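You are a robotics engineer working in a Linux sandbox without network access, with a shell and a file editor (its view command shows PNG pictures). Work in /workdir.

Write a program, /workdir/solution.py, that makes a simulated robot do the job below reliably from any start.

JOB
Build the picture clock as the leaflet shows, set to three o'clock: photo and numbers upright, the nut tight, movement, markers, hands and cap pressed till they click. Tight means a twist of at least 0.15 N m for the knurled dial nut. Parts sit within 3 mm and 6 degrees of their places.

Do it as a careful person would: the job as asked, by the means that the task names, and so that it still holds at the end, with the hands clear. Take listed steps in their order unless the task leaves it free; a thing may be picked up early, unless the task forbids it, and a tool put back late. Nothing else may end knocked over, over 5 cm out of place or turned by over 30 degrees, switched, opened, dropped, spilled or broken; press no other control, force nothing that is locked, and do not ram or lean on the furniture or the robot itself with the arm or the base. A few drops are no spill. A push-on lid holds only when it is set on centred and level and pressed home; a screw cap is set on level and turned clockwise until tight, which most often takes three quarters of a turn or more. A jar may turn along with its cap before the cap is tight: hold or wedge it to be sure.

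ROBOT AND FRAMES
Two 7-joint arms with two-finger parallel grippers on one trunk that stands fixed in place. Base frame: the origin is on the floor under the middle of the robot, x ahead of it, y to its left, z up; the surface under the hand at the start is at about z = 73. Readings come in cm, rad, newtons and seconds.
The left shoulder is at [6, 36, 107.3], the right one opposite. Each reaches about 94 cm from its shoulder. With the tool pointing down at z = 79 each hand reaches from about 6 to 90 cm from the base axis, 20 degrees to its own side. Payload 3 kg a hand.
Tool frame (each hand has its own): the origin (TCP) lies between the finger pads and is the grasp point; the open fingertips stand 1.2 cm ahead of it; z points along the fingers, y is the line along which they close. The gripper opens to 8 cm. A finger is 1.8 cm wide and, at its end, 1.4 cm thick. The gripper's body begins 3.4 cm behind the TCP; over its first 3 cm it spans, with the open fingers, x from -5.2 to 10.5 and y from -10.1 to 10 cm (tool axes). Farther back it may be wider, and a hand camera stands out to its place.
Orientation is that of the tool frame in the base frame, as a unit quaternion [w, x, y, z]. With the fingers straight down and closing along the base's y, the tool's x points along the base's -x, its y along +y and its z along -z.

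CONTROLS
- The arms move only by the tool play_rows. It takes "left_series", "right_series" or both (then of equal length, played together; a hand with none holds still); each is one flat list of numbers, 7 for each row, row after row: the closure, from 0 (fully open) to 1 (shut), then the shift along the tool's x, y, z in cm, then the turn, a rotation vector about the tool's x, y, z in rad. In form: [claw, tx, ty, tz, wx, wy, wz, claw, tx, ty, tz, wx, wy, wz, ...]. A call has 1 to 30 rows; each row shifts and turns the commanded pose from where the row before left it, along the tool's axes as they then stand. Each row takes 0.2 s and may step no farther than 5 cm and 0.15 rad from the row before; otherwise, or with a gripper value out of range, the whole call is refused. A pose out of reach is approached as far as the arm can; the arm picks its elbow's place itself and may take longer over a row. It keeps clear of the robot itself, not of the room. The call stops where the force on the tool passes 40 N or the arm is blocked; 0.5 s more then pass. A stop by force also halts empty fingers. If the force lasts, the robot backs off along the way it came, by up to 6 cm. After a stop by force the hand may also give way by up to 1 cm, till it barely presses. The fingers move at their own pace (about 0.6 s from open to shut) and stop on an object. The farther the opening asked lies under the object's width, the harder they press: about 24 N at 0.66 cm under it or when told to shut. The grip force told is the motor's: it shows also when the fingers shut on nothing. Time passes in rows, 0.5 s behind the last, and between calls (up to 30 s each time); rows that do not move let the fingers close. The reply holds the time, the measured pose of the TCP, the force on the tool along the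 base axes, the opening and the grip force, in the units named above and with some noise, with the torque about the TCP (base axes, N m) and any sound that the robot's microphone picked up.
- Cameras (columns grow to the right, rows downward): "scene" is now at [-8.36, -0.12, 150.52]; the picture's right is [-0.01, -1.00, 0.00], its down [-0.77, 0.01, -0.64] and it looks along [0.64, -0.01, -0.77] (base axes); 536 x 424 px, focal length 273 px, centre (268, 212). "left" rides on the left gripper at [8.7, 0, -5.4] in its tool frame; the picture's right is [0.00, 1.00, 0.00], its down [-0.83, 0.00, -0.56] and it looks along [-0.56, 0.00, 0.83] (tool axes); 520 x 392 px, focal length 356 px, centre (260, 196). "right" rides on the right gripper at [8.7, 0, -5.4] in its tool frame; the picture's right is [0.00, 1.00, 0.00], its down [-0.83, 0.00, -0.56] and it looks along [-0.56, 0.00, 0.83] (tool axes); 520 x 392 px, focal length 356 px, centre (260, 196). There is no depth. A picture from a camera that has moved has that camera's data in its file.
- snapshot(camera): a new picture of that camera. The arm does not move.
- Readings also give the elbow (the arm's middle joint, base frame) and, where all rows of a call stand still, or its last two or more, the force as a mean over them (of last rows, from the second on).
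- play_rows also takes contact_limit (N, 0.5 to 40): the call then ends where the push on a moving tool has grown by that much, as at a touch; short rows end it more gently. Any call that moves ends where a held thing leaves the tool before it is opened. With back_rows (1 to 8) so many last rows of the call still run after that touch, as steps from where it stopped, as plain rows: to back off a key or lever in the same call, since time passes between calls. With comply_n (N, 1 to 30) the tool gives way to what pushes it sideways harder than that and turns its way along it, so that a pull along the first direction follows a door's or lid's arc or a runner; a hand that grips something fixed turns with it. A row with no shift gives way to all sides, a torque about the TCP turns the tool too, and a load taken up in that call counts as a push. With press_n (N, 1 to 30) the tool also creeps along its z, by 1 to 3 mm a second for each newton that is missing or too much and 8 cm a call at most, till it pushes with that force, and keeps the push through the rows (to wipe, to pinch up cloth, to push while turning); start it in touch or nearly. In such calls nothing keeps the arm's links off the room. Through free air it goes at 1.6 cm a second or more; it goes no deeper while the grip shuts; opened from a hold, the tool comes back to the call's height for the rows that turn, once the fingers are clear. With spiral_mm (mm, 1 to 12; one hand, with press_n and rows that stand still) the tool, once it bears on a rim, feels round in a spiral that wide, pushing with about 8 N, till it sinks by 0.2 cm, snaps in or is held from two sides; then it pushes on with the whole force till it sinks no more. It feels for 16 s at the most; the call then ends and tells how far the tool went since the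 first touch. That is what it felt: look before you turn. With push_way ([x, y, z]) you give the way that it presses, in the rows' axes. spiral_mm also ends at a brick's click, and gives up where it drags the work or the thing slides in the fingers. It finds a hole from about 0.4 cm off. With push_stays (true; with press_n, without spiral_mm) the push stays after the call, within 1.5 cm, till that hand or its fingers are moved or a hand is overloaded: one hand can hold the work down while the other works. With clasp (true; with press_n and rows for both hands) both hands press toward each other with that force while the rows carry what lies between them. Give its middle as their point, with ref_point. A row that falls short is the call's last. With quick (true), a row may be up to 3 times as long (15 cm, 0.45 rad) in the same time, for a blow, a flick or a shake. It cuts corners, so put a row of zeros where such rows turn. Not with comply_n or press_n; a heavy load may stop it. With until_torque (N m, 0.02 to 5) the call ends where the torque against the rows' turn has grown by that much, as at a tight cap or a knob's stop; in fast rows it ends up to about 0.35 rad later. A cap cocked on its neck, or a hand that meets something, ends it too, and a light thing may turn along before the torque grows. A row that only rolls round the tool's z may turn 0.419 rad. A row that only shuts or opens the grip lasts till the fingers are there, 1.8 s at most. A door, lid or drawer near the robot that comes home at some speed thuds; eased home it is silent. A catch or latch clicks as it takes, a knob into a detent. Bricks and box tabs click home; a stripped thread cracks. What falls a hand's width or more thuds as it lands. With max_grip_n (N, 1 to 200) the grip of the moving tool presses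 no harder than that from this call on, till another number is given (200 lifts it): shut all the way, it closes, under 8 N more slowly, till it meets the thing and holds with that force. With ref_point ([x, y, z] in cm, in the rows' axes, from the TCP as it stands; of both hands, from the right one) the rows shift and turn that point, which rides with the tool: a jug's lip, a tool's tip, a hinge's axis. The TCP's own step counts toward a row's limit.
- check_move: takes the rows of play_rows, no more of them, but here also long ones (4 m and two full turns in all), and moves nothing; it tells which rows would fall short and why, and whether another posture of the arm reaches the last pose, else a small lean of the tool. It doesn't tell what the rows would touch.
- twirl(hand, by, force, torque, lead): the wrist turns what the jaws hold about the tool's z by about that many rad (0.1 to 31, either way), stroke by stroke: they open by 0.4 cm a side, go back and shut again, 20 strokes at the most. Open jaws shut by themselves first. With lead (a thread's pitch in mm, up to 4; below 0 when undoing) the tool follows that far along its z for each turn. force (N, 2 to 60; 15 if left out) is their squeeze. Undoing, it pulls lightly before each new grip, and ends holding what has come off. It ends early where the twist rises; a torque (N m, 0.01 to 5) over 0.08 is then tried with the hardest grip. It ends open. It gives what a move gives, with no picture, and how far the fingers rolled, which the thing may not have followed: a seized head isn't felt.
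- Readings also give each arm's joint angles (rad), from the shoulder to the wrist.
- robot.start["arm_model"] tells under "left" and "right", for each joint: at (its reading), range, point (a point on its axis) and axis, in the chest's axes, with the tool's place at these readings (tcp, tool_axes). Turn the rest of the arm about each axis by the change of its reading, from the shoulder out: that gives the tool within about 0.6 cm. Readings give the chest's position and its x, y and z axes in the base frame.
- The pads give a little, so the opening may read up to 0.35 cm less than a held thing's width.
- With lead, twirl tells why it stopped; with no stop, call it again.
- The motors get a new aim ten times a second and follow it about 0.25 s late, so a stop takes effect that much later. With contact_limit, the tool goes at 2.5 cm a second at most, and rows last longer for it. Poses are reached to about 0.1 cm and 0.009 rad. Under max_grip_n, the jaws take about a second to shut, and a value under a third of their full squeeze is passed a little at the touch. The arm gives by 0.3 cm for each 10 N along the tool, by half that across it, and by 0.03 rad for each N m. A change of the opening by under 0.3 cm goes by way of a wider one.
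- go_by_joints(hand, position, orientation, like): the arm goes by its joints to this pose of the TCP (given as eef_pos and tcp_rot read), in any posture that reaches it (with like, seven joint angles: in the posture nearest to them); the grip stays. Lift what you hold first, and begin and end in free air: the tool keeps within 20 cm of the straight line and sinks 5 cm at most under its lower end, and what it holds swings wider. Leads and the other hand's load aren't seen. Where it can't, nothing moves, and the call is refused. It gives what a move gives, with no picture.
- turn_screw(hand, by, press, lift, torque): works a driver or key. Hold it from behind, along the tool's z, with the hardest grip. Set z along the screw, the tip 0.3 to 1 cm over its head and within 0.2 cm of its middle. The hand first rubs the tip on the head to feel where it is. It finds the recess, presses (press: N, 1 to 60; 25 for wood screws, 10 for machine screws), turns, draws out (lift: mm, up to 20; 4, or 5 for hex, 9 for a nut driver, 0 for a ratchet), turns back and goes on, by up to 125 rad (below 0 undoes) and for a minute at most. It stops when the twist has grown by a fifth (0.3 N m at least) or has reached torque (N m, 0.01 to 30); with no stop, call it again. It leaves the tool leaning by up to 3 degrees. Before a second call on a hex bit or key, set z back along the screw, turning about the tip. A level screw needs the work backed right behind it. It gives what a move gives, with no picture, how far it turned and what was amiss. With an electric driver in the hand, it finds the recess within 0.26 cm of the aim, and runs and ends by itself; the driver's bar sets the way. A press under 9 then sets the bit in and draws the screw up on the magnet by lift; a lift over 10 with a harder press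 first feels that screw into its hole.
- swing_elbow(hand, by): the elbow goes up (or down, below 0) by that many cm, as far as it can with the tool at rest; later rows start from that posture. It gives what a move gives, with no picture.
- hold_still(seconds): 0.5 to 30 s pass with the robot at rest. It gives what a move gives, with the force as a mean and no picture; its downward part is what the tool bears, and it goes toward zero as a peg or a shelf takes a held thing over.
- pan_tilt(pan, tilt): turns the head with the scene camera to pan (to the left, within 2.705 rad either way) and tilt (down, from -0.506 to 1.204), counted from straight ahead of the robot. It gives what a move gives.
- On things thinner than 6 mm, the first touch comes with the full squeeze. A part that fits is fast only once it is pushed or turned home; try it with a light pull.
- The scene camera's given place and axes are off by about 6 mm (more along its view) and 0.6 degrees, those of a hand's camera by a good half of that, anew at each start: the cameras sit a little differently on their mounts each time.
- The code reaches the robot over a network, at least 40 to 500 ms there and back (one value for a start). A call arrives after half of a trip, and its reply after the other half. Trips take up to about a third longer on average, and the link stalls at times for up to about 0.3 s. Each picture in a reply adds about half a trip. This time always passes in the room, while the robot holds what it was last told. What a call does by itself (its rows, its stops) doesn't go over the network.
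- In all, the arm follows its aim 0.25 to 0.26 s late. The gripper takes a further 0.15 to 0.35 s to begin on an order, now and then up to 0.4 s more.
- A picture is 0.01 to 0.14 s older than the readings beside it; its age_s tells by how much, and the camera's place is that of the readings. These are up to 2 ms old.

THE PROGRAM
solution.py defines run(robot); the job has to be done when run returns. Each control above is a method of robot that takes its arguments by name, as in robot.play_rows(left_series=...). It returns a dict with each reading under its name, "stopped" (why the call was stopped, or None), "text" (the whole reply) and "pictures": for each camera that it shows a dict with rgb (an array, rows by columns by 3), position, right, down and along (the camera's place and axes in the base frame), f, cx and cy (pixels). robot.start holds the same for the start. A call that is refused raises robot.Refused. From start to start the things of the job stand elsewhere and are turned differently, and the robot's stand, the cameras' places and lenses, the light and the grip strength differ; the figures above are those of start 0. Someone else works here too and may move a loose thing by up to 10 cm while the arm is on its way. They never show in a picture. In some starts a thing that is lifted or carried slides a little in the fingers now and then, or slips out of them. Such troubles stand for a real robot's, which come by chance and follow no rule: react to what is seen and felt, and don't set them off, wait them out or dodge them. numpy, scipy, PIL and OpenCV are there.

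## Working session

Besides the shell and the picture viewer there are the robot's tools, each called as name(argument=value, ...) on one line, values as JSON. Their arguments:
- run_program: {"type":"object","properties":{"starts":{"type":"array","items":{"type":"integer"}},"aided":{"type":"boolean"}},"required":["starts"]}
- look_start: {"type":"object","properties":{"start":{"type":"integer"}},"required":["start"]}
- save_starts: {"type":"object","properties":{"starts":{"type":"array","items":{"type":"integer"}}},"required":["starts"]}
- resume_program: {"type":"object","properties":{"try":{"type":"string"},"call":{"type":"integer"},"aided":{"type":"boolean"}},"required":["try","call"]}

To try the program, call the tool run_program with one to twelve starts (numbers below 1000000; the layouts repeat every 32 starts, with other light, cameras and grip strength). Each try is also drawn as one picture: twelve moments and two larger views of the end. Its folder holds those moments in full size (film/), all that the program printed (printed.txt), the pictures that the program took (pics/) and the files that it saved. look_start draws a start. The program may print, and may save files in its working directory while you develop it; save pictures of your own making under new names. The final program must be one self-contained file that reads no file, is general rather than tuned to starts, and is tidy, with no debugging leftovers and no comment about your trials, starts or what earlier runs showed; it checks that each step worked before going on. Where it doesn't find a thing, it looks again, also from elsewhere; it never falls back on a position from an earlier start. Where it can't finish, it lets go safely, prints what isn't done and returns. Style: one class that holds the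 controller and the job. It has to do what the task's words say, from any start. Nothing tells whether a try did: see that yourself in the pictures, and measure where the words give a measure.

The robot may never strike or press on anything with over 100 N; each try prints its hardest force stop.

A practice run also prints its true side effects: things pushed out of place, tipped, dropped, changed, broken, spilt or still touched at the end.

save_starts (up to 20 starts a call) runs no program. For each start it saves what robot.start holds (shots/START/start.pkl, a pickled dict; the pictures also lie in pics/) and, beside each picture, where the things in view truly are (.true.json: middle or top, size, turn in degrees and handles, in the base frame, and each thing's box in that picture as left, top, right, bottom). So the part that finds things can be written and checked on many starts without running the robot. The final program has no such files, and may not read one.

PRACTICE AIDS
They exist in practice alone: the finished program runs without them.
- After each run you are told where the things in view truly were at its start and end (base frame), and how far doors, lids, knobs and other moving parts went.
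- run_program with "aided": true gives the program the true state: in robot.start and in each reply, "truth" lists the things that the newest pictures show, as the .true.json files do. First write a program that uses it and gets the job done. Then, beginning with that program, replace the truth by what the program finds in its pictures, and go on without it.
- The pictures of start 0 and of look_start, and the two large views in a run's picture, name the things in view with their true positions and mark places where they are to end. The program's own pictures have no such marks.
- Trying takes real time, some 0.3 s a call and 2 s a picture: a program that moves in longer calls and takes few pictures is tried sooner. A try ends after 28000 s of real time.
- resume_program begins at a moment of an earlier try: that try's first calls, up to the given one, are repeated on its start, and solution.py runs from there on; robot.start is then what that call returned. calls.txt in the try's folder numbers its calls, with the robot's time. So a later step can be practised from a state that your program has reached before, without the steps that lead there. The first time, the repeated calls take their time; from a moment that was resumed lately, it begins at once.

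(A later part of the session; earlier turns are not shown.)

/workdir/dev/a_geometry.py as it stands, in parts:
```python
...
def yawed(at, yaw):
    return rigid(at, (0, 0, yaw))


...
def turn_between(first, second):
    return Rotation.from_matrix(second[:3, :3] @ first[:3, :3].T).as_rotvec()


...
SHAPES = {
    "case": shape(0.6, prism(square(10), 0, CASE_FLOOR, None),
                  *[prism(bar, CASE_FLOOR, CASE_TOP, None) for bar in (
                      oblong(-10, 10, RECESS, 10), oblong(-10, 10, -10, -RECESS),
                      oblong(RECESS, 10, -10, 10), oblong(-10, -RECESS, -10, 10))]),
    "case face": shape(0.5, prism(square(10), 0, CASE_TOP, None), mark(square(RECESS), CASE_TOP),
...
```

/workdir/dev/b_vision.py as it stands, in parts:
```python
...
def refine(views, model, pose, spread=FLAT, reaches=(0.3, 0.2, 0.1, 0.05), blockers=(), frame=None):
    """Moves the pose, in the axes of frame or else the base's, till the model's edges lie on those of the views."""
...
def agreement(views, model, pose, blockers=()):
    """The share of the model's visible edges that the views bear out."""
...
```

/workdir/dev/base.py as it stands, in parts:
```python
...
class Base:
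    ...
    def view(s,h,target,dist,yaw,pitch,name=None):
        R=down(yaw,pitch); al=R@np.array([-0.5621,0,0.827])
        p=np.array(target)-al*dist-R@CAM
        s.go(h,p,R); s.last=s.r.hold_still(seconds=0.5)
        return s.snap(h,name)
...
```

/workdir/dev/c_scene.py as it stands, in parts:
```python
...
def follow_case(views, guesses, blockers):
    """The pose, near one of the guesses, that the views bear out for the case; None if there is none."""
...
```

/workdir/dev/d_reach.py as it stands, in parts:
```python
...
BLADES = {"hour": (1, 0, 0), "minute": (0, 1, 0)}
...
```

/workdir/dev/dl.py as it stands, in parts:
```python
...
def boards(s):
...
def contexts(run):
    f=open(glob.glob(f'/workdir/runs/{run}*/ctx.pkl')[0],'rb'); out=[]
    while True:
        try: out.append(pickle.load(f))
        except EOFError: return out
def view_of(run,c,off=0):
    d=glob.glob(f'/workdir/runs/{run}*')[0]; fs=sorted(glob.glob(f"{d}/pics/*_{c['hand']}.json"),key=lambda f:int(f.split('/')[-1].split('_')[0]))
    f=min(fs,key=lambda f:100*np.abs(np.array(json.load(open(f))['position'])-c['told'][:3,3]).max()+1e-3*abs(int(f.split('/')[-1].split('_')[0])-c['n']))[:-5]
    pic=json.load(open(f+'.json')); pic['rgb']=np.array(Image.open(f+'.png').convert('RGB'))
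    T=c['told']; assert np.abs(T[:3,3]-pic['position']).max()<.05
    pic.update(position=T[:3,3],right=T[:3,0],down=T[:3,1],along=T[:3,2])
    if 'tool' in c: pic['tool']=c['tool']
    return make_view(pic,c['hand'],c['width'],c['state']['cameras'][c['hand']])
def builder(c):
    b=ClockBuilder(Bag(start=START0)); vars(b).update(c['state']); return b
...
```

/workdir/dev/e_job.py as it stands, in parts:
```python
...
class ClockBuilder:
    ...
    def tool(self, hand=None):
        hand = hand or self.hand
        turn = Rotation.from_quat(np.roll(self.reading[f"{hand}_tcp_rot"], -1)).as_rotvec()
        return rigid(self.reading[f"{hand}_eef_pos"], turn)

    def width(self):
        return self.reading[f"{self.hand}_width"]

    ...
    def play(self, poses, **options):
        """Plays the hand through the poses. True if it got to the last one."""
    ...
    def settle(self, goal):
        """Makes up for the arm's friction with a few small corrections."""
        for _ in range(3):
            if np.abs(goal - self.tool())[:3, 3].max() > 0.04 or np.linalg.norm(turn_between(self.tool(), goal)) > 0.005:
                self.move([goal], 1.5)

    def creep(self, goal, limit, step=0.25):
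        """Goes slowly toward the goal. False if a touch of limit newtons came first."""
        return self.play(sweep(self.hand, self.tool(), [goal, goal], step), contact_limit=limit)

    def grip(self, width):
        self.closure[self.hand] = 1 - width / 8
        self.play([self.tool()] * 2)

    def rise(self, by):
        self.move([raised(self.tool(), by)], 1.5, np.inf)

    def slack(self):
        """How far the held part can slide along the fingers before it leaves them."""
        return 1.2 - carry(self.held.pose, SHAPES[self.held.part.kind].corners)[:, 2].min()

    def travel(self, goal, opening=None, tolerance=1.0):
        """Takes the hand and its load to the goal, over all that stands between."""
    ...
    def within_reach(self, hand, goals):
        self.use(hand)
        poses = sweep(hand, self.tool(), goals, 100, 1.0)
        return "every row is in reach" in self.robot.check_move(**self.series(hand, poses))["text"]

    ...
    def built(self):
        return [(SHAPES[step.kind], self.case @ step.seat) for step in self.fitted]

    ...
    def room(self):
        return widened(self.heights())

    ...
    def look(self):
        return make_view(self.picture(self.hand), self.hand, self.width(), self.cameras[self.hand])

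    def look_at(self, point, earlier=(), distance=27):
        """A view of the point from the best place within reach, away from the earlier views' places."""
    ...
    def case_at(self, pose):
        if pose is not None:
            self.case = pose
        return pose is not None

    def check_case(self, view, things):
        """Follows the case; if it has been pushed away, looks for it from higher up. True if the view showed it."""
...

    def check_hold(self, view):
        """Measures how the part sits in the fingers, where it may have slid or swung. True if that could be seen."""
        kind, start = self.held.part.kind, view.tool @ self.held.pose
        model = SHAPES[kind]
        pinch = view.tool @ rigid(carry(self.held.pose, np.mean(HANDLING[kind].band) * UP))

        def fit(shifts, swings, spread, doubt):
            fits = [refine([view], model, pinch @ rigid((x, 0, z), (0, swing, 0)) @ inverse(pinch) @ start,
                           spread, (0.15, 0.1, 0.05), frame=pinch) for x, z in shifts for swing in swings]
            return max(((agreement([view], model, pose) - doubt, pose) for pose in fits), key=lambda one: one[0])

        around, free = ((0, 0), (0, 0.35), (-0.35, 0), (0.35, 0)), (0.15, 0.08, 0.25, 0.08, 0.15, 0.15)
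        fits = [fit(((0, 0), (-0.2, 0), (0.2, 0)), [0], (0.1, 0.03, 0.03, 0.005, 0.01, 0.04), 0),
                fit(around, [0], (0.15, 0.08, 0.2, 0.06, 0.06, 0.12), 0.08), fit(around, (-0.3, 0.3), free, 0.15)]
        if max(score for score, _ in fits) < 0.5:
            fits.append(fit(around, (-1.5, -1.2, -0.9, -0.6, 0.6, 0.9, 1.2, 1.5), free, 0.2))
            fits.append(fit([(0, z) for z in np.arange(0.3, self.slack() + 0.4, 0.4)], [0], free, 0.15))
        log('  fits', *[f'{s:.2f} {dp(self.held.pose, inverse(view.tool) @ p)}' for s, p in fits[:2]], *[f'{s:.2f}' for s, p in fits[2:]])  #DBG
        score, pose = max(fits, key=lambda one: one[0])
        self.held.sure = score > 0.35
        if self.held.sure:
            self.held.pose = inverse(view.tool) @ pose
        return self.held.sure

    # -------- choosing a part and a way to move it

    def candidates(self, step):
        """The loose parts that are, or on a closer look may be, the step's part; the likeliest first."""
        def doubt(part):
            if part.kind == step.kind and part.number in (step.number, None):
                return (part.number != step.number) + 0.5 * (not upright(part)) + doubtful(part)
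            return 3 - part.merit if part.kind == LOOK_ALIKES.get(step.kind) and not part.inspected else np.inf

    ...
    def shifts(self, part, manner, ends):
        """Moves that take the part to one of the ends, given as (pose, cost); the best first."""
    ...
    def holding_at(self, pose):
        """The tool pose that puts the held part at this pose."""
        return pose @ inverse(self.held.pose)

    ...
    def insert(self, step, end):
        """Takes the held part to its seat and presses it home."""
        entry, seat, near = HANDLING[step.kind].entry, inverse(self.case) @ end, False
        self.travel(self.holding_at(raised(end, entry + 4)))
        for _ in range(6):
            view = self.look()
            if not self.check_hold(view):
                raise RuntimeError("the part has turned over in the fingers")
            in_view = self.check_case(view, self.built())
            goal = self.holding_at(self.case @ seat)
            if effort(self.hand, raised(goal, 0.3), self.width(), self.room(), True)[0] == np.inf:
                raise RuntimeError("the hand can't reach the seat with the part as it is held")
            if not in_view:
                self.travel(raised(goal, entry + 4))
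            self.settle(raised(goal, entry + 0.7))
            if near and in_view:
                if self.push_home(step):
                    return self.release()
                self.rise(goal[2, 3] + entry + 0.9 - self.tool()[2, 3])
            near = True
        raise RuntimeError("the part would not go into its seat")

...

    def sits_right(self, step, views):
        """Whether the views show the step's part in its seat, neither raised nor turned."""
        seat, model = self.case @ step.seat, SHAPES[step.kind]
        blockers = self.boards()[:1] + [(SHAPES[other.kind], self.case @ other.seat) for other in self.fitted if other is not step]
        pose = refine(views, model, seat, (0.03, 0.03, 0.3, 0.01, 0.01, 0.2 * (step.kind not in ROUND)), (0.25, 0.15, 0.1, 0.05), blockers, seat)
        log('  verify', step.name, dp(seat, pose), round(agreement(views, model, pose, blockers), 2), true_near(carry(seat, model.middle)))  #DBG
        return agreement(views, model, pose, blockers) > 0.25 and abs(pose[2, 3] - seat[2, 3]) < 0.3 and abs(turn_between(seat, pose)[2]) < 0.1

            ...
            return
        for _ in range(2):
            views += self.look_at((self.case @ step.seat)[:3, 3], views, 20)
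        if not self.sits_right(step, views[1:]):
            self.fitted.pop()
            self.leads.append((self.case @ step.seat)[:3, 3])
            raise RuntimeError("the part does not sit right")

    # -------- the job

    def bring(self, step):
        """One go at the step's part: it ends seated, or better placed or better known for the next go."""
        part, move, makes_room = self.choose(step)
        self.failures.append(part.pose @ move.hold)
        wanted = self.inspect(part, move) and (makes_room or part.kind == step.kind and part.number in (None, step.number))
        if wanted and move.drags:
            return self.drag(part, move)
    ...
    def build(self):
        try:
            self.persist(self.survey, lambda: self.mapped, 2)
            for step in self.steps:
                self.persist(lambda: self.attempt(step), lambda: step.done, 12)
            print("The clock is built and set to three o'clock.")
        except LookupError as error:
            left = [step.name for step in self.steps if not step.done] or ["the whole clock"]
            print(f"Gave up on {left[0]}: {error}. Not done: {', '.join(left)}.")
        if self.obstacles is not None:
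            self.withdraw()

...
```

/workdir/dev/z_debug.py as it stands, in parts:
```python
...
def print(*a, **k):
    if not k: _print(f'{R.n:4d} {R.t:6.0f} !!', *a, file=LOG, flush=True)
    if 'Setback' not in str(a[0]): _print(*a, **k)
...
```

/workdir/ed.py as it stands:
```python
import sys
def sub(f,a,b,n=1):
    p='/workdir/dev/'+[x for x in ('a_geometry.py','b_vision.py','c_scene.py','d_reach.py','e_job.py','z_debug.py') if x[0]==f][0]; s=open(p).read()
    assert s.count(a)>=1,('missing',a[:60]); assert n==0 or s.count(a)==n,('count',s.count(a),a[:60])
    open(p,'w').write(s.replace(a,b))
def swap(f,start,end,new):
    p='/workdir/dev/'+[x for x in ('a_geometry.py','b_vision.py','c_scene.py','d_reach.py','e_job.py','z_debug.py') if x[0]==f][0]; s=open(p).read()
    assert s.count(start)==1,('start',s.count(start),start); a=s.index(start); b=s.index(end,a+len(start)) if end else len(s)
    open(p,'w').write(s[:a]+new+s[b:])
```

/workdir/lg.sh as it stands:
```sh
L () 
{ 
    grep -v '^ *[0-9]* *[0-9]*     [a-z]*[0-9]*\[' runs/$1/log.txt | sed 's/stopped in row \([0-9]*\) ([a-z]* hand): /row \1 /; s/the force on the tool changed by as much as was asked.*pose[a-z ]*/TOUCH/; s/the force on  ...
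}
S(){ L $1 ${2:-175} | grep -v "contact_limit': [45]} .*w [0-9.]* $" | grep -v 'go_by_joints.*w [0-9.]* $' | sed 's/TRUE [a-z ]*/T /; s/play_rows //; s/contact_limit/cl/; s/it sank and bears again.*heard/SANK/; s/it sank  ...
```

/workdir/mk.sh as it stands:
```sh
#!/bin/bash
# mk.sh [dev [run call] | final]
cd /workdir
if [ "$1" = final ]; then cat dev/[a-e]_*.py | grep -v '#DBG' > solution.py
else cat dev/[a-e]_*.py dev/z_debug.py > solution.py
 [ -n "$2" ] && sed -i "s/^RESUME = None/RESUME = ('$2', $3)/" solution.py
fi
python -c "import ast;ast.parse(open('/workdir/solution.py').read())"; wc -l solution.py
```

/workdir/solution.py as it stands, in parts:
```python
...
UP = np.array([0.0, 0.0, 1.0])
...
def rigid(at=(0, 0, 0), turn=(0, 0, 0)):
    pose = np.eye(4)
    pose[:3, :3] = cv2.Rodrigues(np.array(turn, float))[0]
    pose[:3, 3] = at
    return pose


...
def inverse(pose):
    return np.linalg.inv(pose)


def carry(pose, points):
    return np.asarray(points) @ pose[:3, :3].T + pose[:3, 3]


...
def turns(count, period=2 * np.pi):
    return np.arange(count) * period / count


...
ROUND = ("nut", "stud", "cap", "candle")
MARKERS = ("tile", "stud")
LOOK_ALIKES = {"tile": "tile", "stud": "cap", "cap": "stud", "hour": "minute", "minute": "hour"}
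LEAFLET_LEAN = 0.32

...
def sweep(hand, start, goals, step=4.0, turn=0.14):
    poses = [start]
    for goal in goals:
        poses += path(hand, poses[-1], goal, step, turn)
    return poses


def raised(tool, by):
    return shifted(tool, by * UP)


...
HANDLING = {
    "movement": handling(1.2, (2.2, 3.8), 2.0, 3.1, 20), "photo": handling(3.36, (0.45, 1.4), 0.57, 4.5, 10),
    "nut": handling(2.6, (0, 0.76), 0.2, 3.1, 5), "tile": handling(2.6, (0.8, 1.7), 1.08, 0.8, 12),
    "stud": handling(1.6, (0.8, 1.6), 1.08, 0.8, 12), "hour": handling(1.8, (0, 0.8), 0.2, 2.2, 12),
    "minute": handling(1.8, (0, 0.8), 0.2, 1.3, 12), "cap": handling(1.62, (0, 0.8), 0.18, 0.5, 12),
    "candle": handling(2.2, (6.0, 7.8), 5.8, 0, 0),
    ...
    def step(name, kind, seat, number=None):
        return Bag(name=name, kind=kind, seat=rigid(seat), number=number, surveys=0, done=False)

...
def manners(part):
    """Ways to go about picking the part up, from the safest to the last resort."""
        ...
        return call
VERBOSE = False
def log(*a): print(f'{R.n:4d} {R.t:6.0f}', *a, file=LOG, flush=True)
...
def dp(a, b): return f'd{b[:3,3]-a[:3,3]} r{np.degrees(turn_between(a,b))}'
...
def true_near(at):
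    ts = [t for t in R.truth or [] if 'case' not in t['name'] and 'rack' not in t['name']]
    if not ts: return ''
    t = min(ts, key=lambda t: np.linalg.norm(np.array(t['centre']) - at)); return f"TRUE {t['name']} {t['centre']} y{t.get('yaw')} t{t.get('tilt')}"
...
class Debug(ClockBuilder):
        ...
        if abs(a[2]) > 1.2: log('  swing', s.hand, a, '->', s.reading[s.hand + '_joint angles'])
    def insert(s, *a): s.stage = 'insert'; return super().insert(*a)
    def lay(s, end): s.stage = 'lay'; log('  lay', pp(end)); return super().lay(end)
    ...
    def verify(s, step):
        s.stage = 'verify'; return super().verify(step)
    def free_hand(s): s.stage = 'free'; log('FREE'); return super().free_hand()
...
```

```bash
cd /workdir; cat > dev/q48.py <<'E'
exec(open('/workdir/dev/dl.py').read())
np.set_printoptions(legacy='1.25',precision=2)
for run in sys.argv[1:]:
  out=[]
  for c in contexts(run):
    b=builder(c)
    if c['stage']=='verify' and b.fitted and b.fitted[-1].kind in ('hour','minute','cap'):
        v=view_of(run,c); b.case_at(follow_case([v],[(b.case,0.25)],b.built()))
        for st in b.fitted:
          if st.kind in BLADES:
            m=SHAPES[st.kind]; seat=b.case@st.seat
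            bl=b.boards()[:1]+[(SHAPES[o.kind],b.case@o.seat) for o in b.fitted if o is not st]
            P=[refine([v],m,seat@yawed((0,0,0),spin),(0.03,0.03,0.1,0.01,0.01,0.1),(0.3,0.2,0.1,0.05),bl,seat) for spin in np.arange(-0.9,0.91,0.1)]
            s=np.array([agreement([v],m,p,bl) for p in P]); k=s.argmax()
            out.append(f"{b.fitted[-1].kind[0]}:{st.kind[0]} {np.degrees(turn_between(seat,P[k])[2]):.1f} z{P[k][2,3]-seat[2,3]:.2f} ({s[k]:.2f}/{np.median(s):.2f})")
  print(run,*out,sep=' | ')
E
timeout 550 python dev/q48.py $(ls runs | grep "^02[89]"); . lg.sh;  L 029_start137 220 | sed -n '/STEP minute hand/,$p' | grep -v "go_by_joints" | head -40
```

```text
028_start104 | h:h 0.4 z-0.06 (0.71/0.43) | m:h 0.5 z0.01 (0.61/0.31) | m:m 0.3 z-0.08 (0.77/0.40) | c:h 1.8 z-0.05 (0.67/0.32) | c:m -0.0 z0.08 (0.58/0.37)
028_start43 | h:h 0.8 z-0.09 (0.66/0.42) | m:h 0.2 z-0.03 (0.66/0.31) | m:m 0.0 z-0.10 (0.71/0.32) | c:h 0.3 z-0.00 (0.75/0.43) | c:m 0.3 z0.02 (0.78/0.37)
028_start46
028_start54 | h:h -0.3 z-0.05 (0.75/0.47) | m:h -0.2 z-0.03 (0.63/0.36) | m:m 0.1 z-0.08 (0.83/0.40) | c:h 0.1 z0.01 (0.67/0.37) | c:m 0.8 z-0.04 (0.62/0.34)
028_start61 | h:h -0.5 z-0.04 (0.76/0.48) | m:h -0.5 z0.00 (0.62/0.36) | m:m 0.4 z-0.06 (0.79/0.39) | c:h -0.6 z0.00 (0.66/0.32) | c:m 1.4 z-0.08 (0.64/0.35)
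028_start67 | h:h 0.5 z-0.03 (0.73/0.46) | m:h 1.3 z0.05 (0.64/0.38) | m:m 0.1 z-0.05 (0.76/0.37) | c:h 0.9 z-0.10 (0.68/0.40) | c:m 0.1 z-0.05 (0.62/0.33)
028_start88 | h:h 0.3 z-0.09 (0.69/0.45) | m:h 0.3 z-0.02 (0.56/0.30) | m:m 0.6 z-0.09 (0.75/0.39) | c:h 0.1 z-0.07 (0.61/0.30) | c:m 0.7 z0.06 (0.56/0.31)
028_start94 | h:h -0.4 z-0.06 (0.66/0.44) | m:h -0.1 z-0.02 (0.64/0.38) | m:m 0.8 z-0.06 (0.76/0.40) | c:h 0.0 z-0.11 (0.66/0.36) | c:m 0.5 z0.03 (0.63/0.34)
029_start128 | h:h -0.5 z-0.00 (0.74/0.49) | m:h 0.2 z-0.04 (0.75/0.39) | m:m 0.1 z-0.07 (0.85/0.41) | c:h 0.1 z0.04 (0.72/0.37) | c:m 0.3 z0.07 (0.81/0.33)
029_start129 | h:h 14.3 z-0.16 (0.71/0.43) | m:h 14.1 z0.03 (0.64/0.32) | m:m -31.4 z-0.07 (0.82/0.40) | c:h 14.7 z-0.03 (0.83/0.44) | c:m -31.6 z0.01 (0.73/0.43)
029_start130 | h:h -0.0 z-0.04 (0.74/0.42) | m:h 0.1 z-0.01 (0.64/0.32) | m:m 0.0 z-0.06 (0.69/0.38) | c:h 0.5 z0.01 (0.68/0.35) | c:m -0.5 z0.02 (0.62/0.28)
029_start132 | h:h -1.2 z-0.07 (0.70/0.46) | m:h -0.5 z0.00 (0.71/0.40) | m:m -0.4 z-0.02 (0.87/0.46) | c:h -0.8 z-0.01 (0.64/0.34) | c:m -0.5 z-0.01 (0.67/0.31)
029_start133 | h:h 0.6 z-0.11 (0.75/0.48) | m:h 0.2 z0.01 (0.74/0.39) | m:m -0.0 z-0.01 (0.85/0.40) | c:h 0.2 z-0.01 (0.74/0.46) | c:m -0.4 z-0.06 (0.70/0.33)
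029_start137 | h:h -1.9 z-0.01 (0.67/0.52) | m:h -2.8 z0.01 (0.64/0.29) | m:m -17.1 z-0.03 (0.83/0.38) | c:h -2.4 z-0.03 (0.68/0.37) | c:m -17.1 z-0.08 (0.61/0.34)
029_start138 | h:h 1.2 z-0.04 (0.67/0.49) | m:h 1.0 z-0.02 (0.63/0.38) | m:m 0.6 z-0.07 (0.82/0.38) | c:h 1.4 z0.02 (0.65/0.36) | c:m 0.6 z0.09 (0.62/0.31)
029_start141 | h:h -0.7 z-0.08 (0.68/0.46) | m:h 0.5 z0.02 (0.69/0.37) | m:m 0.4 z-0.09 (0.81/0.37) | c:h 0.0 z-0.05 (0.67/0.37) | c:m 0.3 z0.04 (0.61/0.36)
029_start143 | h:h -0.5 z-0.11 (0.76/0.46) | m:h -0.2 z0.03 (0.66/0.37) | m:m 0.3 z-0.04 (0.78/0.43) | c:h -0.5 z0.03 (0.67/0.36) | c:m 0.9 z-0.02 (0.61/0.33)
029_start145 | h:h 0.3 z-0.01 (0.83/0.46) | m:h -0.0 z-0.01 (0.65/0.39) | m:m -0.2 z-0.09 (0.77/0.37) | c:h -0.1 z-0.10 (0.65/0.33) | c:m -0.1 z0.02 (0.63/0.34)
029_start46 | h:h -0.5 z-0.04 (0.65/0.45) | m:h -0.8 z0.01 (0.75/0.41) | m:m -0.6 z-0.05 (0.73/0.47) | c:h -0.2 z-0.07 (0.67/0.36) | c:m -1.2 z0.06 (0.56/0.31)
 560   1044 STEP minute hand real 1070 cpu 111
 563   1052   choose minute[52.22 -26.23 73.00 h-139.1 l0.0] m0.70 right    final cost 0.2 open 3.0 [52.22 -26.23 74.40 y86 p-0] -> [67.47 -13.31 79.90 y134 p-0]
 566   1059     play_rows {'contact_limit': 5} pos [52.16, -26.33, 76.96] F [-0.1, 0.3, 0.2] w 2.97 
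 567   1059   inspect True minute[52.23 -26.30 73.00 h-138.7 l0.0] m0.90 d[ 0.01 -0.07  0.  ] r[0.   0.   0.34] TRUE long minute hand [54.0, -28.3, 73.4] y-139.0 t0
 571   1065     play_rows {'contact_limit': 4} pos [52.2, -26.28, 74.54] F [0.3, 0.8, -0.6] w 2.97 
 574   1069   picked w 1.7 elbow [26.15, -32.5, 132.66] [0.155, 0.429, 0.038, 2.454, -0.063, 0.258, -1.248]
 576   1073   fits 0.38 d[0.18 0.01 0.03] r[-0.   -0.03 -1.81] 0.31 d[0.02 0.05 0.13] r[ 0.12  1.9  -0.18] 0.54
 576   1073   hold d[ 0.13 -0.06  0.08] r[ 10.35 -27.32   1.49] agr 0.25->0.69 mid [ 70.2  -13.51  83.71] [67.52 -13.37 83.90 h-95.0 l29.1] TRUE short hour hand [67.4, -15.0, 78.0] y-93.0 t0
 576   1073   case [67.48 -13.33 73.00 h-90.5 l0.0] d[ 0.01 -0.02  0.  ] r agr 0.78
 579   1076   fits 0.75 d[-0.05  0.   -0.  ] r[-0.01  0.04 -0.43] 0.68 d[-0.    0.02 -0.04] r[-1.02 -0.05 -1.35] 0.29
 579   1076   hold d[-0.05  0.   -0.  ] r[-0.01  0.04 -0.43] agr 0.47->0.75 mid [ 70.11 -13.33  80.87] [67.46 -13.33 80.48 h-90.1 l0.3] TRUE short hour hand [67.4, -15.0, 78.0] y-93.0 t0
 579   1076   case [67.44 -13.31 73.00 h-90.5 l0.0] d[-0.04  0.02  0.  ] r agr 0.91
 583   1083     play_rows {'contact_limit': 3} pos [67.16, -12.65, 80.62] F [1.3, -0.1, -0.1] w 1.7 row 8 TOUCH
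 584   1100     play_rows {'press_n': 12, 'spiral_mm': 2.5} pos [67.3, -12.59, 80.3] F [0.0, 7.1, 5.9] w 1.69 
 585   1101     play_rows {'contact_limit': 3} pos [67.31, -12.58, 80.3] F [-0.5, -0.4, 1.3] w 1.69 row 2 TOUCH
 586   1108     play_rows {'press_n': 12, 'spiral_mm': 2.5} pos [67.19, -12.62, 79.81] F [0.3, 1.0, 0.7] w 1.69 row 3 it sank and bears again, or is held from two sides; the commanded pose is now t
 586   1108   home False [-0.05 0.13 5.47 h0.3 l0.7] seat [0.00 0.00 5.50 h0.0 l0.0]
 588   1110   fits 0.33 d[ 0.17 -0.02 -0.  ] r[-0.01  0.08 -0.4 ] 0.36 d[-0.3   0.08  0.03] r[-6.28  6.9  -3.26] 0.23 0.27 0.15
 588   1110   hold d[-0.3   0.08  0.03] r[-6.28  6.9  -3.26] agr 0.24->0.44 mid [ 69.97 -13.04  80.83] [67.32 -13.15 80.43 h-89.1 l9.6] TRUE short hour hand [67.4, -14.8, 78.0] y-93.0 t0
 588   1110   case [67.45 -13.19 73.00 h-90.6 l0.0] d[0.   0.12 0.  ] r[ 0 agr 0.91
 592   1116     play_rows {'contact_limit': 3} pos [67.38, -12.92, 81.09] F [0.1, -0.1, 0.2] w 1.69 row 6 TOUCH
 593   1122     play_rows {'press_n': 12, 'spiral_mm': 2.5} pos [67.23, -12.71, 79.78] F [-0.6, -1.1, 0.7] w 1.69 row 3 it sank and bears again, or is held from two sides; the commanded pose is now t heard: snap
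 593   1122   home True [-0.20 -0.09 5.23 h-0.4 l0.4] seat [0.00 0.00 5.50 h0.0 l0.0]
 596   1125   case [67.47 -13.15 73.00 h-90.6 l0.0] d[0.02 0.03 0.  ] r[ 0 agr 0.82
 596   1125   verify minute hand d[ 0.01  0.   -0.05] r[ 0.01  0.04 -1.35] 0.36 TRUE knurled dial nut [67.6, -13.2, 77.1] y62.0 t0
 596   1125 STEP cap real 1171 cpu 116
 597   1125   choose cap[72.09 -27.28 73.00 h0.3 l0.0] m0.68 right    final cost 0.0 open 2.8 [72.09 -27.28 74.38 y105 p-0] -> [67.47 -13.15 80.68 y-1 p-0]
 600   1134     play_rows {'contact_limit': 5} pos [71.98, -27.36, 76.94] F [-0.1, 0.1, -0.9] w 2.79 
 601   1134   inspect True cap[72.07 -27.30 73.00 h0.3 l0.0] m0.83 d[-0.02 -0.01  0.  ] r[0. 0. 0.] TRUE domed center cap [72.1, -27.3, 73.6] y-98.0 t0
 605   1140     play_rows {'contact_limit': 4} pos [72.1, -27.31, 74.35] F [-0.6, 0.0, -0.4] w 2.79 
 607   1143   picked w 1.48 elbow [34.39, -34.32, 123.4] [0.021, 0.805, 0.119, 1.702, -0.154, 0.648, -1.614]
 609   1148   fits 0.78 d[ 0.1  -0.02 -0.01] r[-0.02  0.03 -0.36] 0.70 d[-0.   -0.02  0.05] r[-0.44 -0.57  0.06] 0.60
 609   1148   hold d[ 0.1  -0.02 -0.01] r[-0.02  0.03 -0.36] agr 0.45->0.78 mid [ 67.27 -13.18  84.44] [67.27 -13.18 83.89 h-105.2 l0.6] TRUE knurled dial nut [67.6, -13.2, 77.1] y62.0 t0
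 609   1148   case [67.53 -13.16 73.00 h-90.7 l0.0] d[ 0.06 -0.    0.  ] r agr 0.91
 613   1153   fits 0.72 d[-0.04 -0.   -0.  ] r[-0.01 -0.19 -0.01] 0.61 d[-0.05 -0.01 -0.01] r[-0.77 -1.31 -0.09] 0.55
 613   1153   hold d[-0.04 -0.   -0.  ] r[-0.01 -0.19 -0.01] agr 0.66->0.72 mid [ 67.51 -13.17  81.07] [67.51 -13.17 80.52 h-105.7 l0.6] TRUE knurled dial nut [67.6, -13.2, 77.1] y62.0 t0
 613   1153   case [67.50 -13.18 73.00 h-90.6 l0.0] d[-0.03 -0.02  0.  ] r agr 0.93
 615   1157     play_rows {'contact_limit': 3} pos [67.59, -13.15, 80.88] F [0.3, 0.4, 0.9] w 1.48 row 7 TOUCH
 616   1160     play_rows {'contact_limit': 12} pos [67.59, -13.14, 80.76] F [-0.3, -1.0, -1.2] w 1.48 row 10 TOUCH: snap
 616   1160   home True [-0.02 0.03 6.33 h-15.0 l0.1] seat [0.00 0.00 6.30 h0.0 l0.0]
```

```bash
cd /workdir; python - <<'E'
from ed import *
swap('e','    def check_hold(self, view):','    # -------- choosing a part','''    def check_hold(self, view):
        """Measures how the part sits in the fingers, where it may have slid, swung or spun. True if that could be seen."""
        kind, start = self.held.part.kind, view.tool @ self.held.pose
        model, enough = SHAPES[kind], 0.58 if kind in BLADES else 0.35
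        pinch = view.tool @ rigid(carry(self.held.pose, np.mean(HANDLING[kind].band) * UP))

        def fit(shifts, swings, spins, spread, doubt):
            starts = [pinch @ rigid((x, 0, z), (0, swing, 0)) @ inverse(pinch) @ start @ yawed((0, 0, 0), spin)
                      for (x, z), swing, spin in product(shifts, swings, spins)]
            fits = [refine([view], model, pose, spread, (0.3,) * (len(spins) > 1) + (0.15, 0.1, 0.05), frame=pinch) for pose in starts]
            return max(((agreement([view], model, pose) - doubt, pose) for pose in fits), key=lambda one: one[0])

        around, free = ((0, 0), (0, 0.35), (-0.35, 0), (0.35, 0)), (0.15, 0.08, 0.25, 0.08, 0.15, 0.15)
        fits = [fit(((0, 0), (-0.2, 0), (0.2, 0)), [0], [0], (0.1, 0.03, 0.03, 0.005, 0.01, 0.04), 0),
                fit(around, [0], [0], (0.15, 0.08, 0.2, 0.06, 0.06, 0.12), 0.08), fit(around, (-0.3, 0.3), [0], free, 0.15)]
        spins = np.linspace(-0.7, 0.7, 15) if kind in SPINNING else [0]
        if kind in SPINNING:
            fits.append(fit([(0, 0)], [0], spins, (0.1, 0.03, 0.03, 0.005, 0.01, 0.1), 0.03))
        if max(score for score, _ in fits) < enough + 0.15:
            fits.append(fit(around[:2], (-0.6, -0.3, 0, 0.3, 0.6), spins, free, 0.1 if kind in BLADES else 0.2))
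            fits.append(fit(around, (-1.5, -1.2, -0.9, -0.6, 0.6, 0.9, 1.2, 1.5), [0], free, 0.2))
            fits.append(fit([(0, z) for z in np.arange(0.3, self.slack() + 0.4, 0.4)], [0], [0], free, 0.15))
        log('  fits', *[f'{s:.2f} {dp(self.held.pose, inverse(view.tool) @ p)}' for s, p in fits[:2]], *[f'{s:.2f}' for s, p in fits[2:]])  #DBG
        score, pose = max(fits, key=lambda one: one[0])
        self.held.sure = score > enough
        if self.held.sure:
            self.held.pose = inverse(view.tool) @ pose
        return self.held.sure

''')
sub('a','MARKERS = ("tile", "stud")\n','MARKERS = ("tile", "stud")\nSPINNING = ("movement", "photo", "hour", "minute")  # pinched by a round piece\n')
sub('e','raised(goal, 0.3), self.width(), self.room(), True)','raised(goal, 0.3), self.width() + 0.8, self.room(), True)')
swap('e','    def sits_right(self, step, views):','    # -------- the job','''    def seated_pose(self, step, views):
        """The pose in which the views show the step's part in its seat; None if it is not there, or is raised."""
        seat, model = self.case @ step.seat, SHAPES[step.kind]
        blockers = self.boards()[:1] + [(SHAPES[other.kind], self.case @ other.seat) for other in self.fitted if other is not step]
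        spread = (0.03, 0.03, 0.3, 0.01, 0.01, 0.2 * (step.kind not in ROUND))
        fits = [refine(views, model, seat @ yawed((0, 0, 0), spin), spread, (0.25, 0.15, 0.1, 0.05), blockers, seat)
                for spin in (turns(72) if step.kind in BLADES else [0])]
        score, pose = max(((agreement(views, model, fit, blockers), fit) for fit in fits), key=lambda one: one[0])
        log('  verify', step.name, dp(seat, pose), round(score, 2), true_near(carry(seat, model.middle)))  #DBG
        return pose if score > (0.5 if step.kind in BLADES else 0.25) and abs(pose[2, 3] - seat[2, 3]) < 0.3 else None

    def sits_right(self, step, pose):
        return pose is not None and abs(turn_between(self.case @ step.seat, pose)[2]) < (0.06 if step.kind in BLADES else 0.1)

    def turn_back(self, step, pose):
        """Pinches a seated clock hand by its hub and turns it on its shaft to where it is to point."""
        seat = self.case @ step.seat
        part = Bag(kind=step.kind, pose=seat @ yawed((0, 0, 0), turn_between(seat, pose)[2]))
        for move in self.shifts(part, manners(part)[0], [(seat, 0)]):
            grasp = part.pose @ move.hold
            if self.within_reach(move.hand, [raised(grasp, 4), grasp, seat @ move.hold]):
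                self.travel(raised(grasp, 2.6), move.opening)
                self.settle(raised(grasp, 1.5))
                if self.creep(grasp, 4, 0.3):
                    self.settle(grasp)
                    self.grip(0)
                    self.play(sweep(self.hand, self.tool(), [seat @ move.hold] * 2, turn=0.03), until_torque=0.4)
                    log('  torque', self.reading[self.hand + '_wrist_torque'], dp(self.tool(), seat @ move.hold))  #DBG
                    self.grip(move.opening)
                return

    def verify(self, step):
        """Looks whether the part has stayed in its seat, if need be from two more sides."""
        self.rise(6)
        views = [self.look()]
        if self.check_case(views[0], self.built()) and self.sits_right(step, self.seated_pose(step, views)):
            return
        for _ in range(2):
            views += self.look_at((self.case @ step.seat)[:3, 3], views, 20)
        pose = self.seated_pose(step, views[1:])
        if self.sits_right(step, pose):
            return
        if pose is not None and step.kind in BLADES:
            self.turn_back(step, pose)
        else:
            self.fitted.pop()
            self.leads.append((self.case @ step.seat)[:3, 3])
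        raise RuntimeError("the part does not sit right")

''')
sub('z',"    def insert(s, *a):","""    def holding_at(s, pose):
        if INJECT and s.stage == 'insert' and s.held.part.kind in BLADES: pose = pose @ yawed((0, 0, 0), 0.25 if s.held.part.kind == 'hour' else -0.3)
        return super().holding_at(pose)
    def find_boards(s, v):
        super().find_boards(v)
        if INJECT: s.steps = [t for t in s.steps if t.kind not in MARKERS]
    def kinds_left(s): return super().kinds_left() + ['tile', 'stud'] * INJECT
    def withdraw(s):
        try:
            s.stage = 'final'; s.look_at(carry(s.case, (7, 7, 5)), distance=13)
        except Exception as e: log('final look', e)
        return super().withdraw()
    def insert(s, *a):""")
sub('z',"VERBOSE = False","VERBOSE = False; INJECT = True")
sub('z',"super().verify(step)","super().verify(step)")
E
sed -i 's/lambda: step.done, 12)/lambda: step.done, 3 if INJECT else 12)/' dev/e_job.py; ./mk.sh dev; sed -i 's/lambda: step.done, 3 if INJECT else 12)/lambda: step.done, 12)/' dev/e_job.py; grep -n INJECT dev/e_job.py solution.py | cut -c1-120
```

```text
2003 solution.py
solution.py:1871:                self.persist(lambda: self.attempt(step), lambda: step.done, 3 if INJECT else 12)
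solution.py:1919:VERBOSE = False; INJECT = True
solution.py:1967:        if INJECT and s.stage == 'insert' and s.held.part.kind in BLADES: pose = pose @ yawed((0, 0, 0)
solution.py:1971:        if INJECT: s.steps = [t for t in s.steps if t.kind not in MARKERS]
solution.py:1972:    def kinds_left(s): return super().kinds_left() + ['tile', 'stud'] * INJECT
```

run_program(starts=[137,128], aided=true)

```text
start 137: the simulator could not run this start; take another

start 128: the simulator could not run this start; take another
```

```bash
cd /workdir; ls -la runs | tail -5; for r in runs/031*; do ls $r; tail -3 $r/log.txt $r/printed.txt; done; df -h /workdir /tmp | cat; free -m; ps aux --sort=-%mem | head -5 | cut -c1-150
```

```text
drwxr-xr-x  5 agent agent 4096 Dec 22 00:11 029_start141
drwxr-xr-x  5 agent agent 4096 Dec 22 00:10 029_start143
drwxr-xr-x  5 agent agent 4096 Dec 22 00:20 029_start145
drwxr-xr-x  5 agent agent 4096 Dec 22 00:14 029_start46
drwxr-xr-x  4 agent agent 4096 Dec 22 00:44 030_start129
Filesystem      Size  Used Avail Use% Mounted on
/dev/vda        252G  4.4G   77G   6% /
/dev/vda        252G  4.4G   77G   6% /
               total        used        free      shared  buff/cache   available
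Mem:            3987         359        3505          13         360        3627
Swap:              0           0           0
USER       PID %CPU %MEM    VSZ   RSS TTY      STAT START   TIME COMMAND
root         1  0.2  0.3  63468 12496 ?        S<Ll Dec21   1:19 /process_api --firecracker-init --addr 0.0.0.0:2024 --max-ws-buffer-size 32768 --bloc
agent      569  0.0  0.1   6004  5056 ?        Ss   Dec21   0:01 bash /dev/fd/3
agent    14363  0.0  0.1   7112  4216 ?        R    00:51   0:00 ps aux --sort=-%memls: cannot access 'runs/031*': No such file or directory
tail: option used in invalid context -- 3
```

run_program(starts=[144,146], aided=true)

```text
start 144: the program ran to its end; ended at 564 s after 343 calls; force stops 0; side effects: none; picture: runs/032_start144/film.png
truly, at the start (base frame, cm): square clock case middle [60.3, -23.4, 74.8], turned -91.0 degrees; lake photo dial middle [74.8, -58.3, 73.7], turned -112.0 degrees; clock movement middle [60.0, -50.3, 76.1], turned -152.0 degrees; knurled dial nut middle [34.0, -32.6, 73.4], turned 24.0 degrees; number twelve tile middle [49.0, 10.4, 73.8], turned 5.0 degrees; number three tile middle [44.8, 0.5, 73.8], turned -72.0 degrees; number six tile middle [43.0, -21.4, 73.8], turned -162.0 degrees; number nine tile middle [74.0, 12.7, 73.8], turned 2.0 degrees; round hour stud middle [79.5, -11.7, 73.8], turned -13.0 degrees; round hour stud middle [61.4, -9.5, 73.8], turned 127.0 degrees; round hour stud middle [84.1, 11.5, 73.8], turned -173.0 degrees; round hour stud middle [53.6, -9.2, 73.8], turned 94.0 degrees; round hour stud middle [78.4, 9.4, 73.8], turned -128.0 degrees; round hour stud middle [73.5, -2.6, 73.8], turned 116.0 degrees; short hour hand middle [37.0, -38.5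, 73.4], turned -1.0 degrees; long minute hand middle [75.8, -39.9, 73.4], turned -8.0 degrees
truly, at the end (base frame, cm): square clock case middle [60.2, -23.4, 74.8], turned -91.0 degrees; lake photo dial middle [58.9, -23.4, 76.0], turned -91.0 degrees; clock movement middle [58.2, -23.4, 76.7], turned -91.0 degrees; knurled dial nut middle [28.5, -38.8, 73.4], turned 20.0 degrees; number twelve tile middle [49.0, 10.4, 73.8], turned 5.0 degrees; number three tile middle [44.8, 0.5, 73.8], turned -72.0 degrees; number six tile middle [43.0, -21.4, 73.8], turned -162.0 degrees; number nine tile middle [74.0, 12.7, 73.8], turned 2.0 degrees; round hour stud middle [61.4, -9.5, 73.8], turned 127.0 degrees; round hour stud middle [48.5, 19.4, 73.8], turned 112.0 degrees; round hour stud middle [53.6, -9.2, 73.8], turned 94.0 degrees; round hour stud middle [37.6, 3.0, 73.8], turned -170.0 degrees; round hour stud middle [73.5, -2.6, 73.8], turned 116.0 degrees; short hour hand middle [37.0, -38.5, 73.4], turned -1.0 degrees; long minute hand middle [75.8, -39.9, 73.4], turned -8.0 degrees; domed center cap middle [53.8, -36.7, 73.6], turned -84.0 degrees
Gave up on nut: its part is not to be found within reach. Not done: nut, hour hand, minute hand, cap.

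start 146: the program ran to its end; ended at 802 s after 315 calls; force stops 0; side effects: none; picture: runs/032_start146/film.png
truly, at the start (base frame, cm): square clock case middle [66.1, -21.1, 74.8], turned -86.0 degrees; lake photo dial middle [59.1, -44.7, 73.7], turned 180.0 degrees; clock movement middle [57.1, -61.4, 76.1], turned 36.0 degrees; knurled dial nut middle [38.4, -51.7, 73.4], turned -118.0 degrees; number twelve tile middle [76.3, 16.6, 73.8], turned 66.0 degrees; number three tile middle [74.1, 8.9, 73.8], turned 1.0 degrees; number six tile middle [74.1, 3.5, 73.8], turned -31.0 degrees; number nine tile middle [35.4, -7.3, 73.8], turned 37.0 degrees; round hour stud middle [46.9, -12.2, 73.8], turned -146.0 degrees; round hour stud middle [44.3, -22.2, 73.8], turned -57.0 degrees; round hour stud middle [82.0, 8.2, 73.8], turned 140.0 degrees; round hour stud middle [76.4, -5.5, 73.8], turned -62.0 degrees; round hour stud middle [51.3, -13.4, 73.8], turned -45.0 degrees; short hour hand middle [71.5, -36.8, 73.4], turned 88.0 degrees; long minute hand middle [75.6, -55.1, 73.4], turned 79.0 degrees; short candle middle [61.0, 19.5, 77.4], turned -90.0 degrees
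truly, at the end (base frame, cm): square clock case middle [65.5, -21.6, 74.8], turned -87.0 degrees; lake photo dial middle [64.1, -21.6, 76.0], turned -87.0 degrees; clock movement middle [63.5, -21.7, 76.7], turned -87.0 degrees; knurled dial nut middle [64.2, -21.6, 77.1], turned -178.0 degrees; number twelve tile middle [76.3, 16.6, 73.8], turned 66.0 degrees; number three tile middle [74.1, 8.9, 73.8], turned 1.0 degrees; number six tile middle [74.1, 3.5, 73.8], turned -31.0 degrees; number nine tile middle [35.4, -7.3, 73.8], turned 37.0 degrees; round hour stud middle [46.9, -12.2, 73.8], turned -146.0 degrees; round hour stud middle [44.3, -22.2, 73.8], turned -57.0 degrees; round hour stud middle [82.0, 8.2, 73.8], turned 140.0 degrees; round hour stud middle [38.3, -17.3, 73.8], turned 145.0 degrees; round hour stud middle [76.4, -5.5, 73.8], turned -62.0 degrees; round hour stud middle [51.3, -13.4, 73.8], turned -45.0 degrees; short hour hand middle [64.6, -23.2, 78.0], turned -74.0 degrees; long minute hand middle [75.6, -55.1, 73.4], turned 79.0 degrees
Gave up on hour hand: it failed too often. Not done: hour hand, minute hand, cap.
```

```bash
cd /workdir; . lg.sh; L 032_start146 200 | sed -n '/STEP hour hand/,$p' | grep -v "go_by_joints" | head -60; echo; S 032_start144 200 | grep -v "go_by_joints\|fits \|calib" | sed -n '/STEP nut/,$p' | head -60
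```

```text
 199    563 STEP hour hand real 668 cpu 65
 202    572   choose hour[71.32 -38.43 73.00 h87.6 l0.0] m0.72 right    final cost 1.5 open 3.0 [71.05 -38.14 74.40 y-47 p-0] -> [64.72 -21.75 79.00 y139 p-0]
 205    580     play_rows {'contact_limit': 5} pos [71.13, -38.11, 76.99] F [-0.2, -0.6, 0.4] w 3.05 
 206    580   inspect True hour[71.32 -38.44 73.00 h87.4 l0.0] m0.79 d[-0.   -0.01  0.  ] r[ 0.    0.   -0.18] TRUE short hour hand [71.5, -36.8, 73.4] y88.0 t0
 209    587     play_rows {'contact_limit': 4} pos [71.05, -38.15, 74.43] F [-0.4, 0.4, 0.0] w 3.05 
 211    590   picked w 1.68 elbow [33.59, -32.98, 124.32] [0.164, 0.777, -0.206, 1.77, 0.25, 0.625, 0.641]
 214    598   fits 0.51 d[-0.25  0.02  0.  ] r[ 0.03  0.2  -2.91] 0.39 d[-0.17  0.01 -0.04] r[ 0.2   0.07 -2.3 ] 0.31 0.78
 214    598   hold d[-0.23  0.01 -0.01] r[  0.01   0.44 -16.48] agr 0.18->0.81 mid [ 65.06 -22.84  84.28] [64.13 -21.48 83.87 h-55.4 l0.6] TRUE short hour hand [65.1, -22.8, 84.2] y-56.0 t2
 214    598   case [64.42 -21.50 73.00 h-86.2 l0.0] d[ 0.   -0.02  0.  ] r agr 0.82
 218    604   fits 0.82 d[0.02 0.02 0.01] r[0.02 0.27 0.09] 0.75 d[0.03 0.02 0.  ] r[ 0.5   0.85 -0.03] 0.43 0.79
 218    604   hold d[0.02 0.02 0.01] r[0.02 0.27 0.09] agr 0.76->0.82 mid [ 64.93 -23.04  80.91] [64.42 -21.47 80.51 h-72.2 l0.4] TRUE short hour hand [64.9, -23.0, 80.9] y-73.0 t2
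 218    604   case [64.44 -21.52 73.00 h-86.2 l0.0] d[ 0.02 -0.02  0.  ] r agr 0.87
 222    612     play_rows {'contact_limit': 3} pos [64.99, -21.9, 79.78] F [-0.4, -0.3, 0.1] w 1.67 row 10 TOUCH
 223    615     play_rows {'press_n': 12, 'spiral_mm': 2.5} pos [64.94, -21.9, 79.04] F [0.4, -1.3, 0.9] w 1.67 row 3 it sank and bears again, or is held from two sides; the commanded pose is now t he
 223    615   home True [-0.01 0.03 4.61 h14.2 l1.0] seat [0.00 0.00 4.60 h0.0 l0.0]
 226    619   case [64.40 -21.46 73.00 h-86.2 l0.0] d[-0.03  0.06  0.  ] r agr 0.86
 226    619   verify hour hand d[ 0.01  0.01 -0.05] r[-0.01  0.05 12.69] 0.69 TRUE short hour hand [65.0, -23.1, 78.0] y-73.0 t0
 232    632   verify hour hand d[ 0.   -0.01  0.02] r[-0.23  0.13 12.63] 0.73 TRUE short hour hand [65.0, -23.1, 78.0] y-73.0 t0
 238    650     play_rows {'contact_limit': 4} pos [64.37, -21.44, 79.03] F [0.2, -0.2, -0.5] w 3.02 
 241    656     play_rows {'until_torque': 0.4} pos [64.38, -21.42, 79.05] F [2.1, -0.4, -0.7] w 1.64 
 241    656   torque [0.01, 0.04, 0.16] d[ 0.02 -0.04 -0.05] r[-0.25  0.23 -0.18]
 242    657 !! Setback: the part does not sit right
 242    657 FREE
 243    660 STEP hour hand real 773 cpu 74
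 248    665   case [64.31 -21.45 73.00 h-86.6 l0.0] d[-0.09  0.01  0.  ] r agr 0.88
 248    665   verify hour hand d[ 0.    0.01 -0.11] r[ 0.    0.05 12.89] 0.78 TRUE short hour hand [64.9, -23.1, 78.0] y-74.0 t0
 254    676   verify hour hand d[ 0.01 -0.02  0.03] r[ 0.13  0.08 12.58] 0.65 TRUE short hour hand [64.9, -23.1, 78.0] y-74.0 t0
 258    689     play_rows {'contact_limit': 4} pos [64.35, -21.45, 79.0] F [1.0, 0.1, 0.3] w 3.0 
 261    696     play_rows {'until_torque': 0.4} pos [64.29, -21.44, 79.05] F [-0.5, 0.0, -0.1] w 1.66 
 261    696   torque [0.05, -0.01, 0.29] d[ 0.02 -0.01 -0.05] r[-0.07 -0.09 -0.7 ]
 262    698 !! Setback: the part does not sit right
 262    698 FREE
 263    700 STEP hour hand real 828 cpu 80
 268    706   case [64.22 -21.53 73.00 h-87.1 l0.0] d[-0.09 -0.07  0.  ] r agr 0.86
 268    706   verify hour hand d[-0.    0.01 -0.13] r[ 0.    0.02 12.91] 0.74 TRUE short hour hand [64.8, -23.2, 78.0] y-74.0 t0
 274    718   verify hour hand d[ 0.03 -0.02  0.01] r[ 0.19  0.2  13.16] 0.64 TRUE short hour hand [64.8, -23.2, 78.0] y-74.0 t0
 280    733     play_rows {'contact_limit': 4} pos [64.25, -21.56, 79.02] F [0.3, 0.5, -0.2] w 3.01 
 285    742     play_rows {'until_torque': 0.4} pos [64.24, -21.53, 79.02] F [0.7, 0.5, -0.1] w 1.64 
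 285    742   torque [0.0, 0.04, 0.14] d[-0.02  0.   -0.02] r[-0.08 -0.08 -0.63]
 286    744 !! Setback: the part does not sit right
 286    744 FREE
 287    746 STEP hour hand real 870 cpu 86
 292    752   case [64.14 -21.55 73.00 h-87.2 l0.0] d[-0.08 -0.02  0.  ] r agr 0.86
 292    752   verify hour hand d[ 0.    0.01 -0.14] r[ 0.01  0.02 13.06] 0.78 TRUE short hour hand [64.7, -23.2, 78.0] y-74.0 t0
 298    762   verify hour hand d[ 0.02 -0.04 -0.01] r[ 0.22  0.1  12.95] 0.63 TRUE short hour hand [64.7, -23.2, 78.0] y-74.0 t0
 304    779     play_rows {'contact_limit': 4} pos [64.12, -21.6, 79.09] F [-0.5, -0.1, 0.1] w 3.0 
 309    788     play_rows {'until_torque': 0.4} pos [64.18, -21.56, 79.04] F [0.5, 0.4, 0.0] w 1.67 
 309    788   torque [0.01, -0.01, 0.15] d[-0.04  0.01 -0.04] r[ 0.17 -0.32 -0.26]
 310    790 !! Setback: the part does not sit right
 310    790 !! Gave up on hour hand: it failed too often. Not done: hour hand, minute hand, cap.
 315    802 END 265 MB real 923 cpu 93

 124    200 STEP nut real 253 cpu 60
 125    200   choose nut[33.88 -32.47 h-0.4 l0.0] m0.58 right    final cost 1.7 open 3.8 [33.68 -32.47 74.64 y-0 p20] -> [58.99 -23.48 78.34 y119 p20]
 129    208   inspect True nut[33.88 -32.51 h-0.4 l0.0] m0.84 d[ 0.   -0.04  0.  ] r[0. 0. 0.] T [34.0, -32.6, 73.4] y24.0 t0
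 137    218 !! Setback: the fingers did not get the part
 137    218 FREE
 138    220 STEP nut real 280 cpu 62
 138    220   search [ 33.88 -32.51  73.4 ]
 148    237     new [] gone []
 148    237   search [ 34.6 -61.6]
 158    258     new [] gone []
 158    258   search [ 71.  -67.2]
 166    276     new [] gone []
 166    276   search [ 90.6 -66.8]
 172    284     new [] gone []
 172    284   search [ 90.6 -48.2]
 178    290     new [] gone []
 178    290 SURVEY
 222    328   case [58.89 -23.29 h-91.3 l0.0] rack [61.05 7.61 73.00 h-90.0 l0.0] cpu 36
 222    328   search [ 70. -65.]
 230    370     new [] gone []
 230    370   search [ 89.4 -64. ]
 236    376     new [] gone []
 236    376   search [ 41.8 -62.8]
 244    392     new [] gone []
 244    392   search [ 90.6 -48.6]
 252    404     new [] gone []
 252    404 SURVEY
 296    442   case [58.89 -23.29 h-91.3 l0.0] rack [61.05 7.61 73.00 h-90.0 l0.0] cpu 33
 296    442   search [ 36.  -59.6]
 306    489     new [] gone []
 306    489   search [ 74.4 -66. ]
 314    503     new [] gone []
 314    503   search [34.2 41.6]
 325    525     new [] gone []
 325    525   search [34.  14.8]
 335    546     new [] gone []
 335    546 !! Gave up on nut: its part is not to be found within reach. Not done: nut, hour hand, minute hand, cap.
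 343    564 END 268 MB real 698 cpu 149
```

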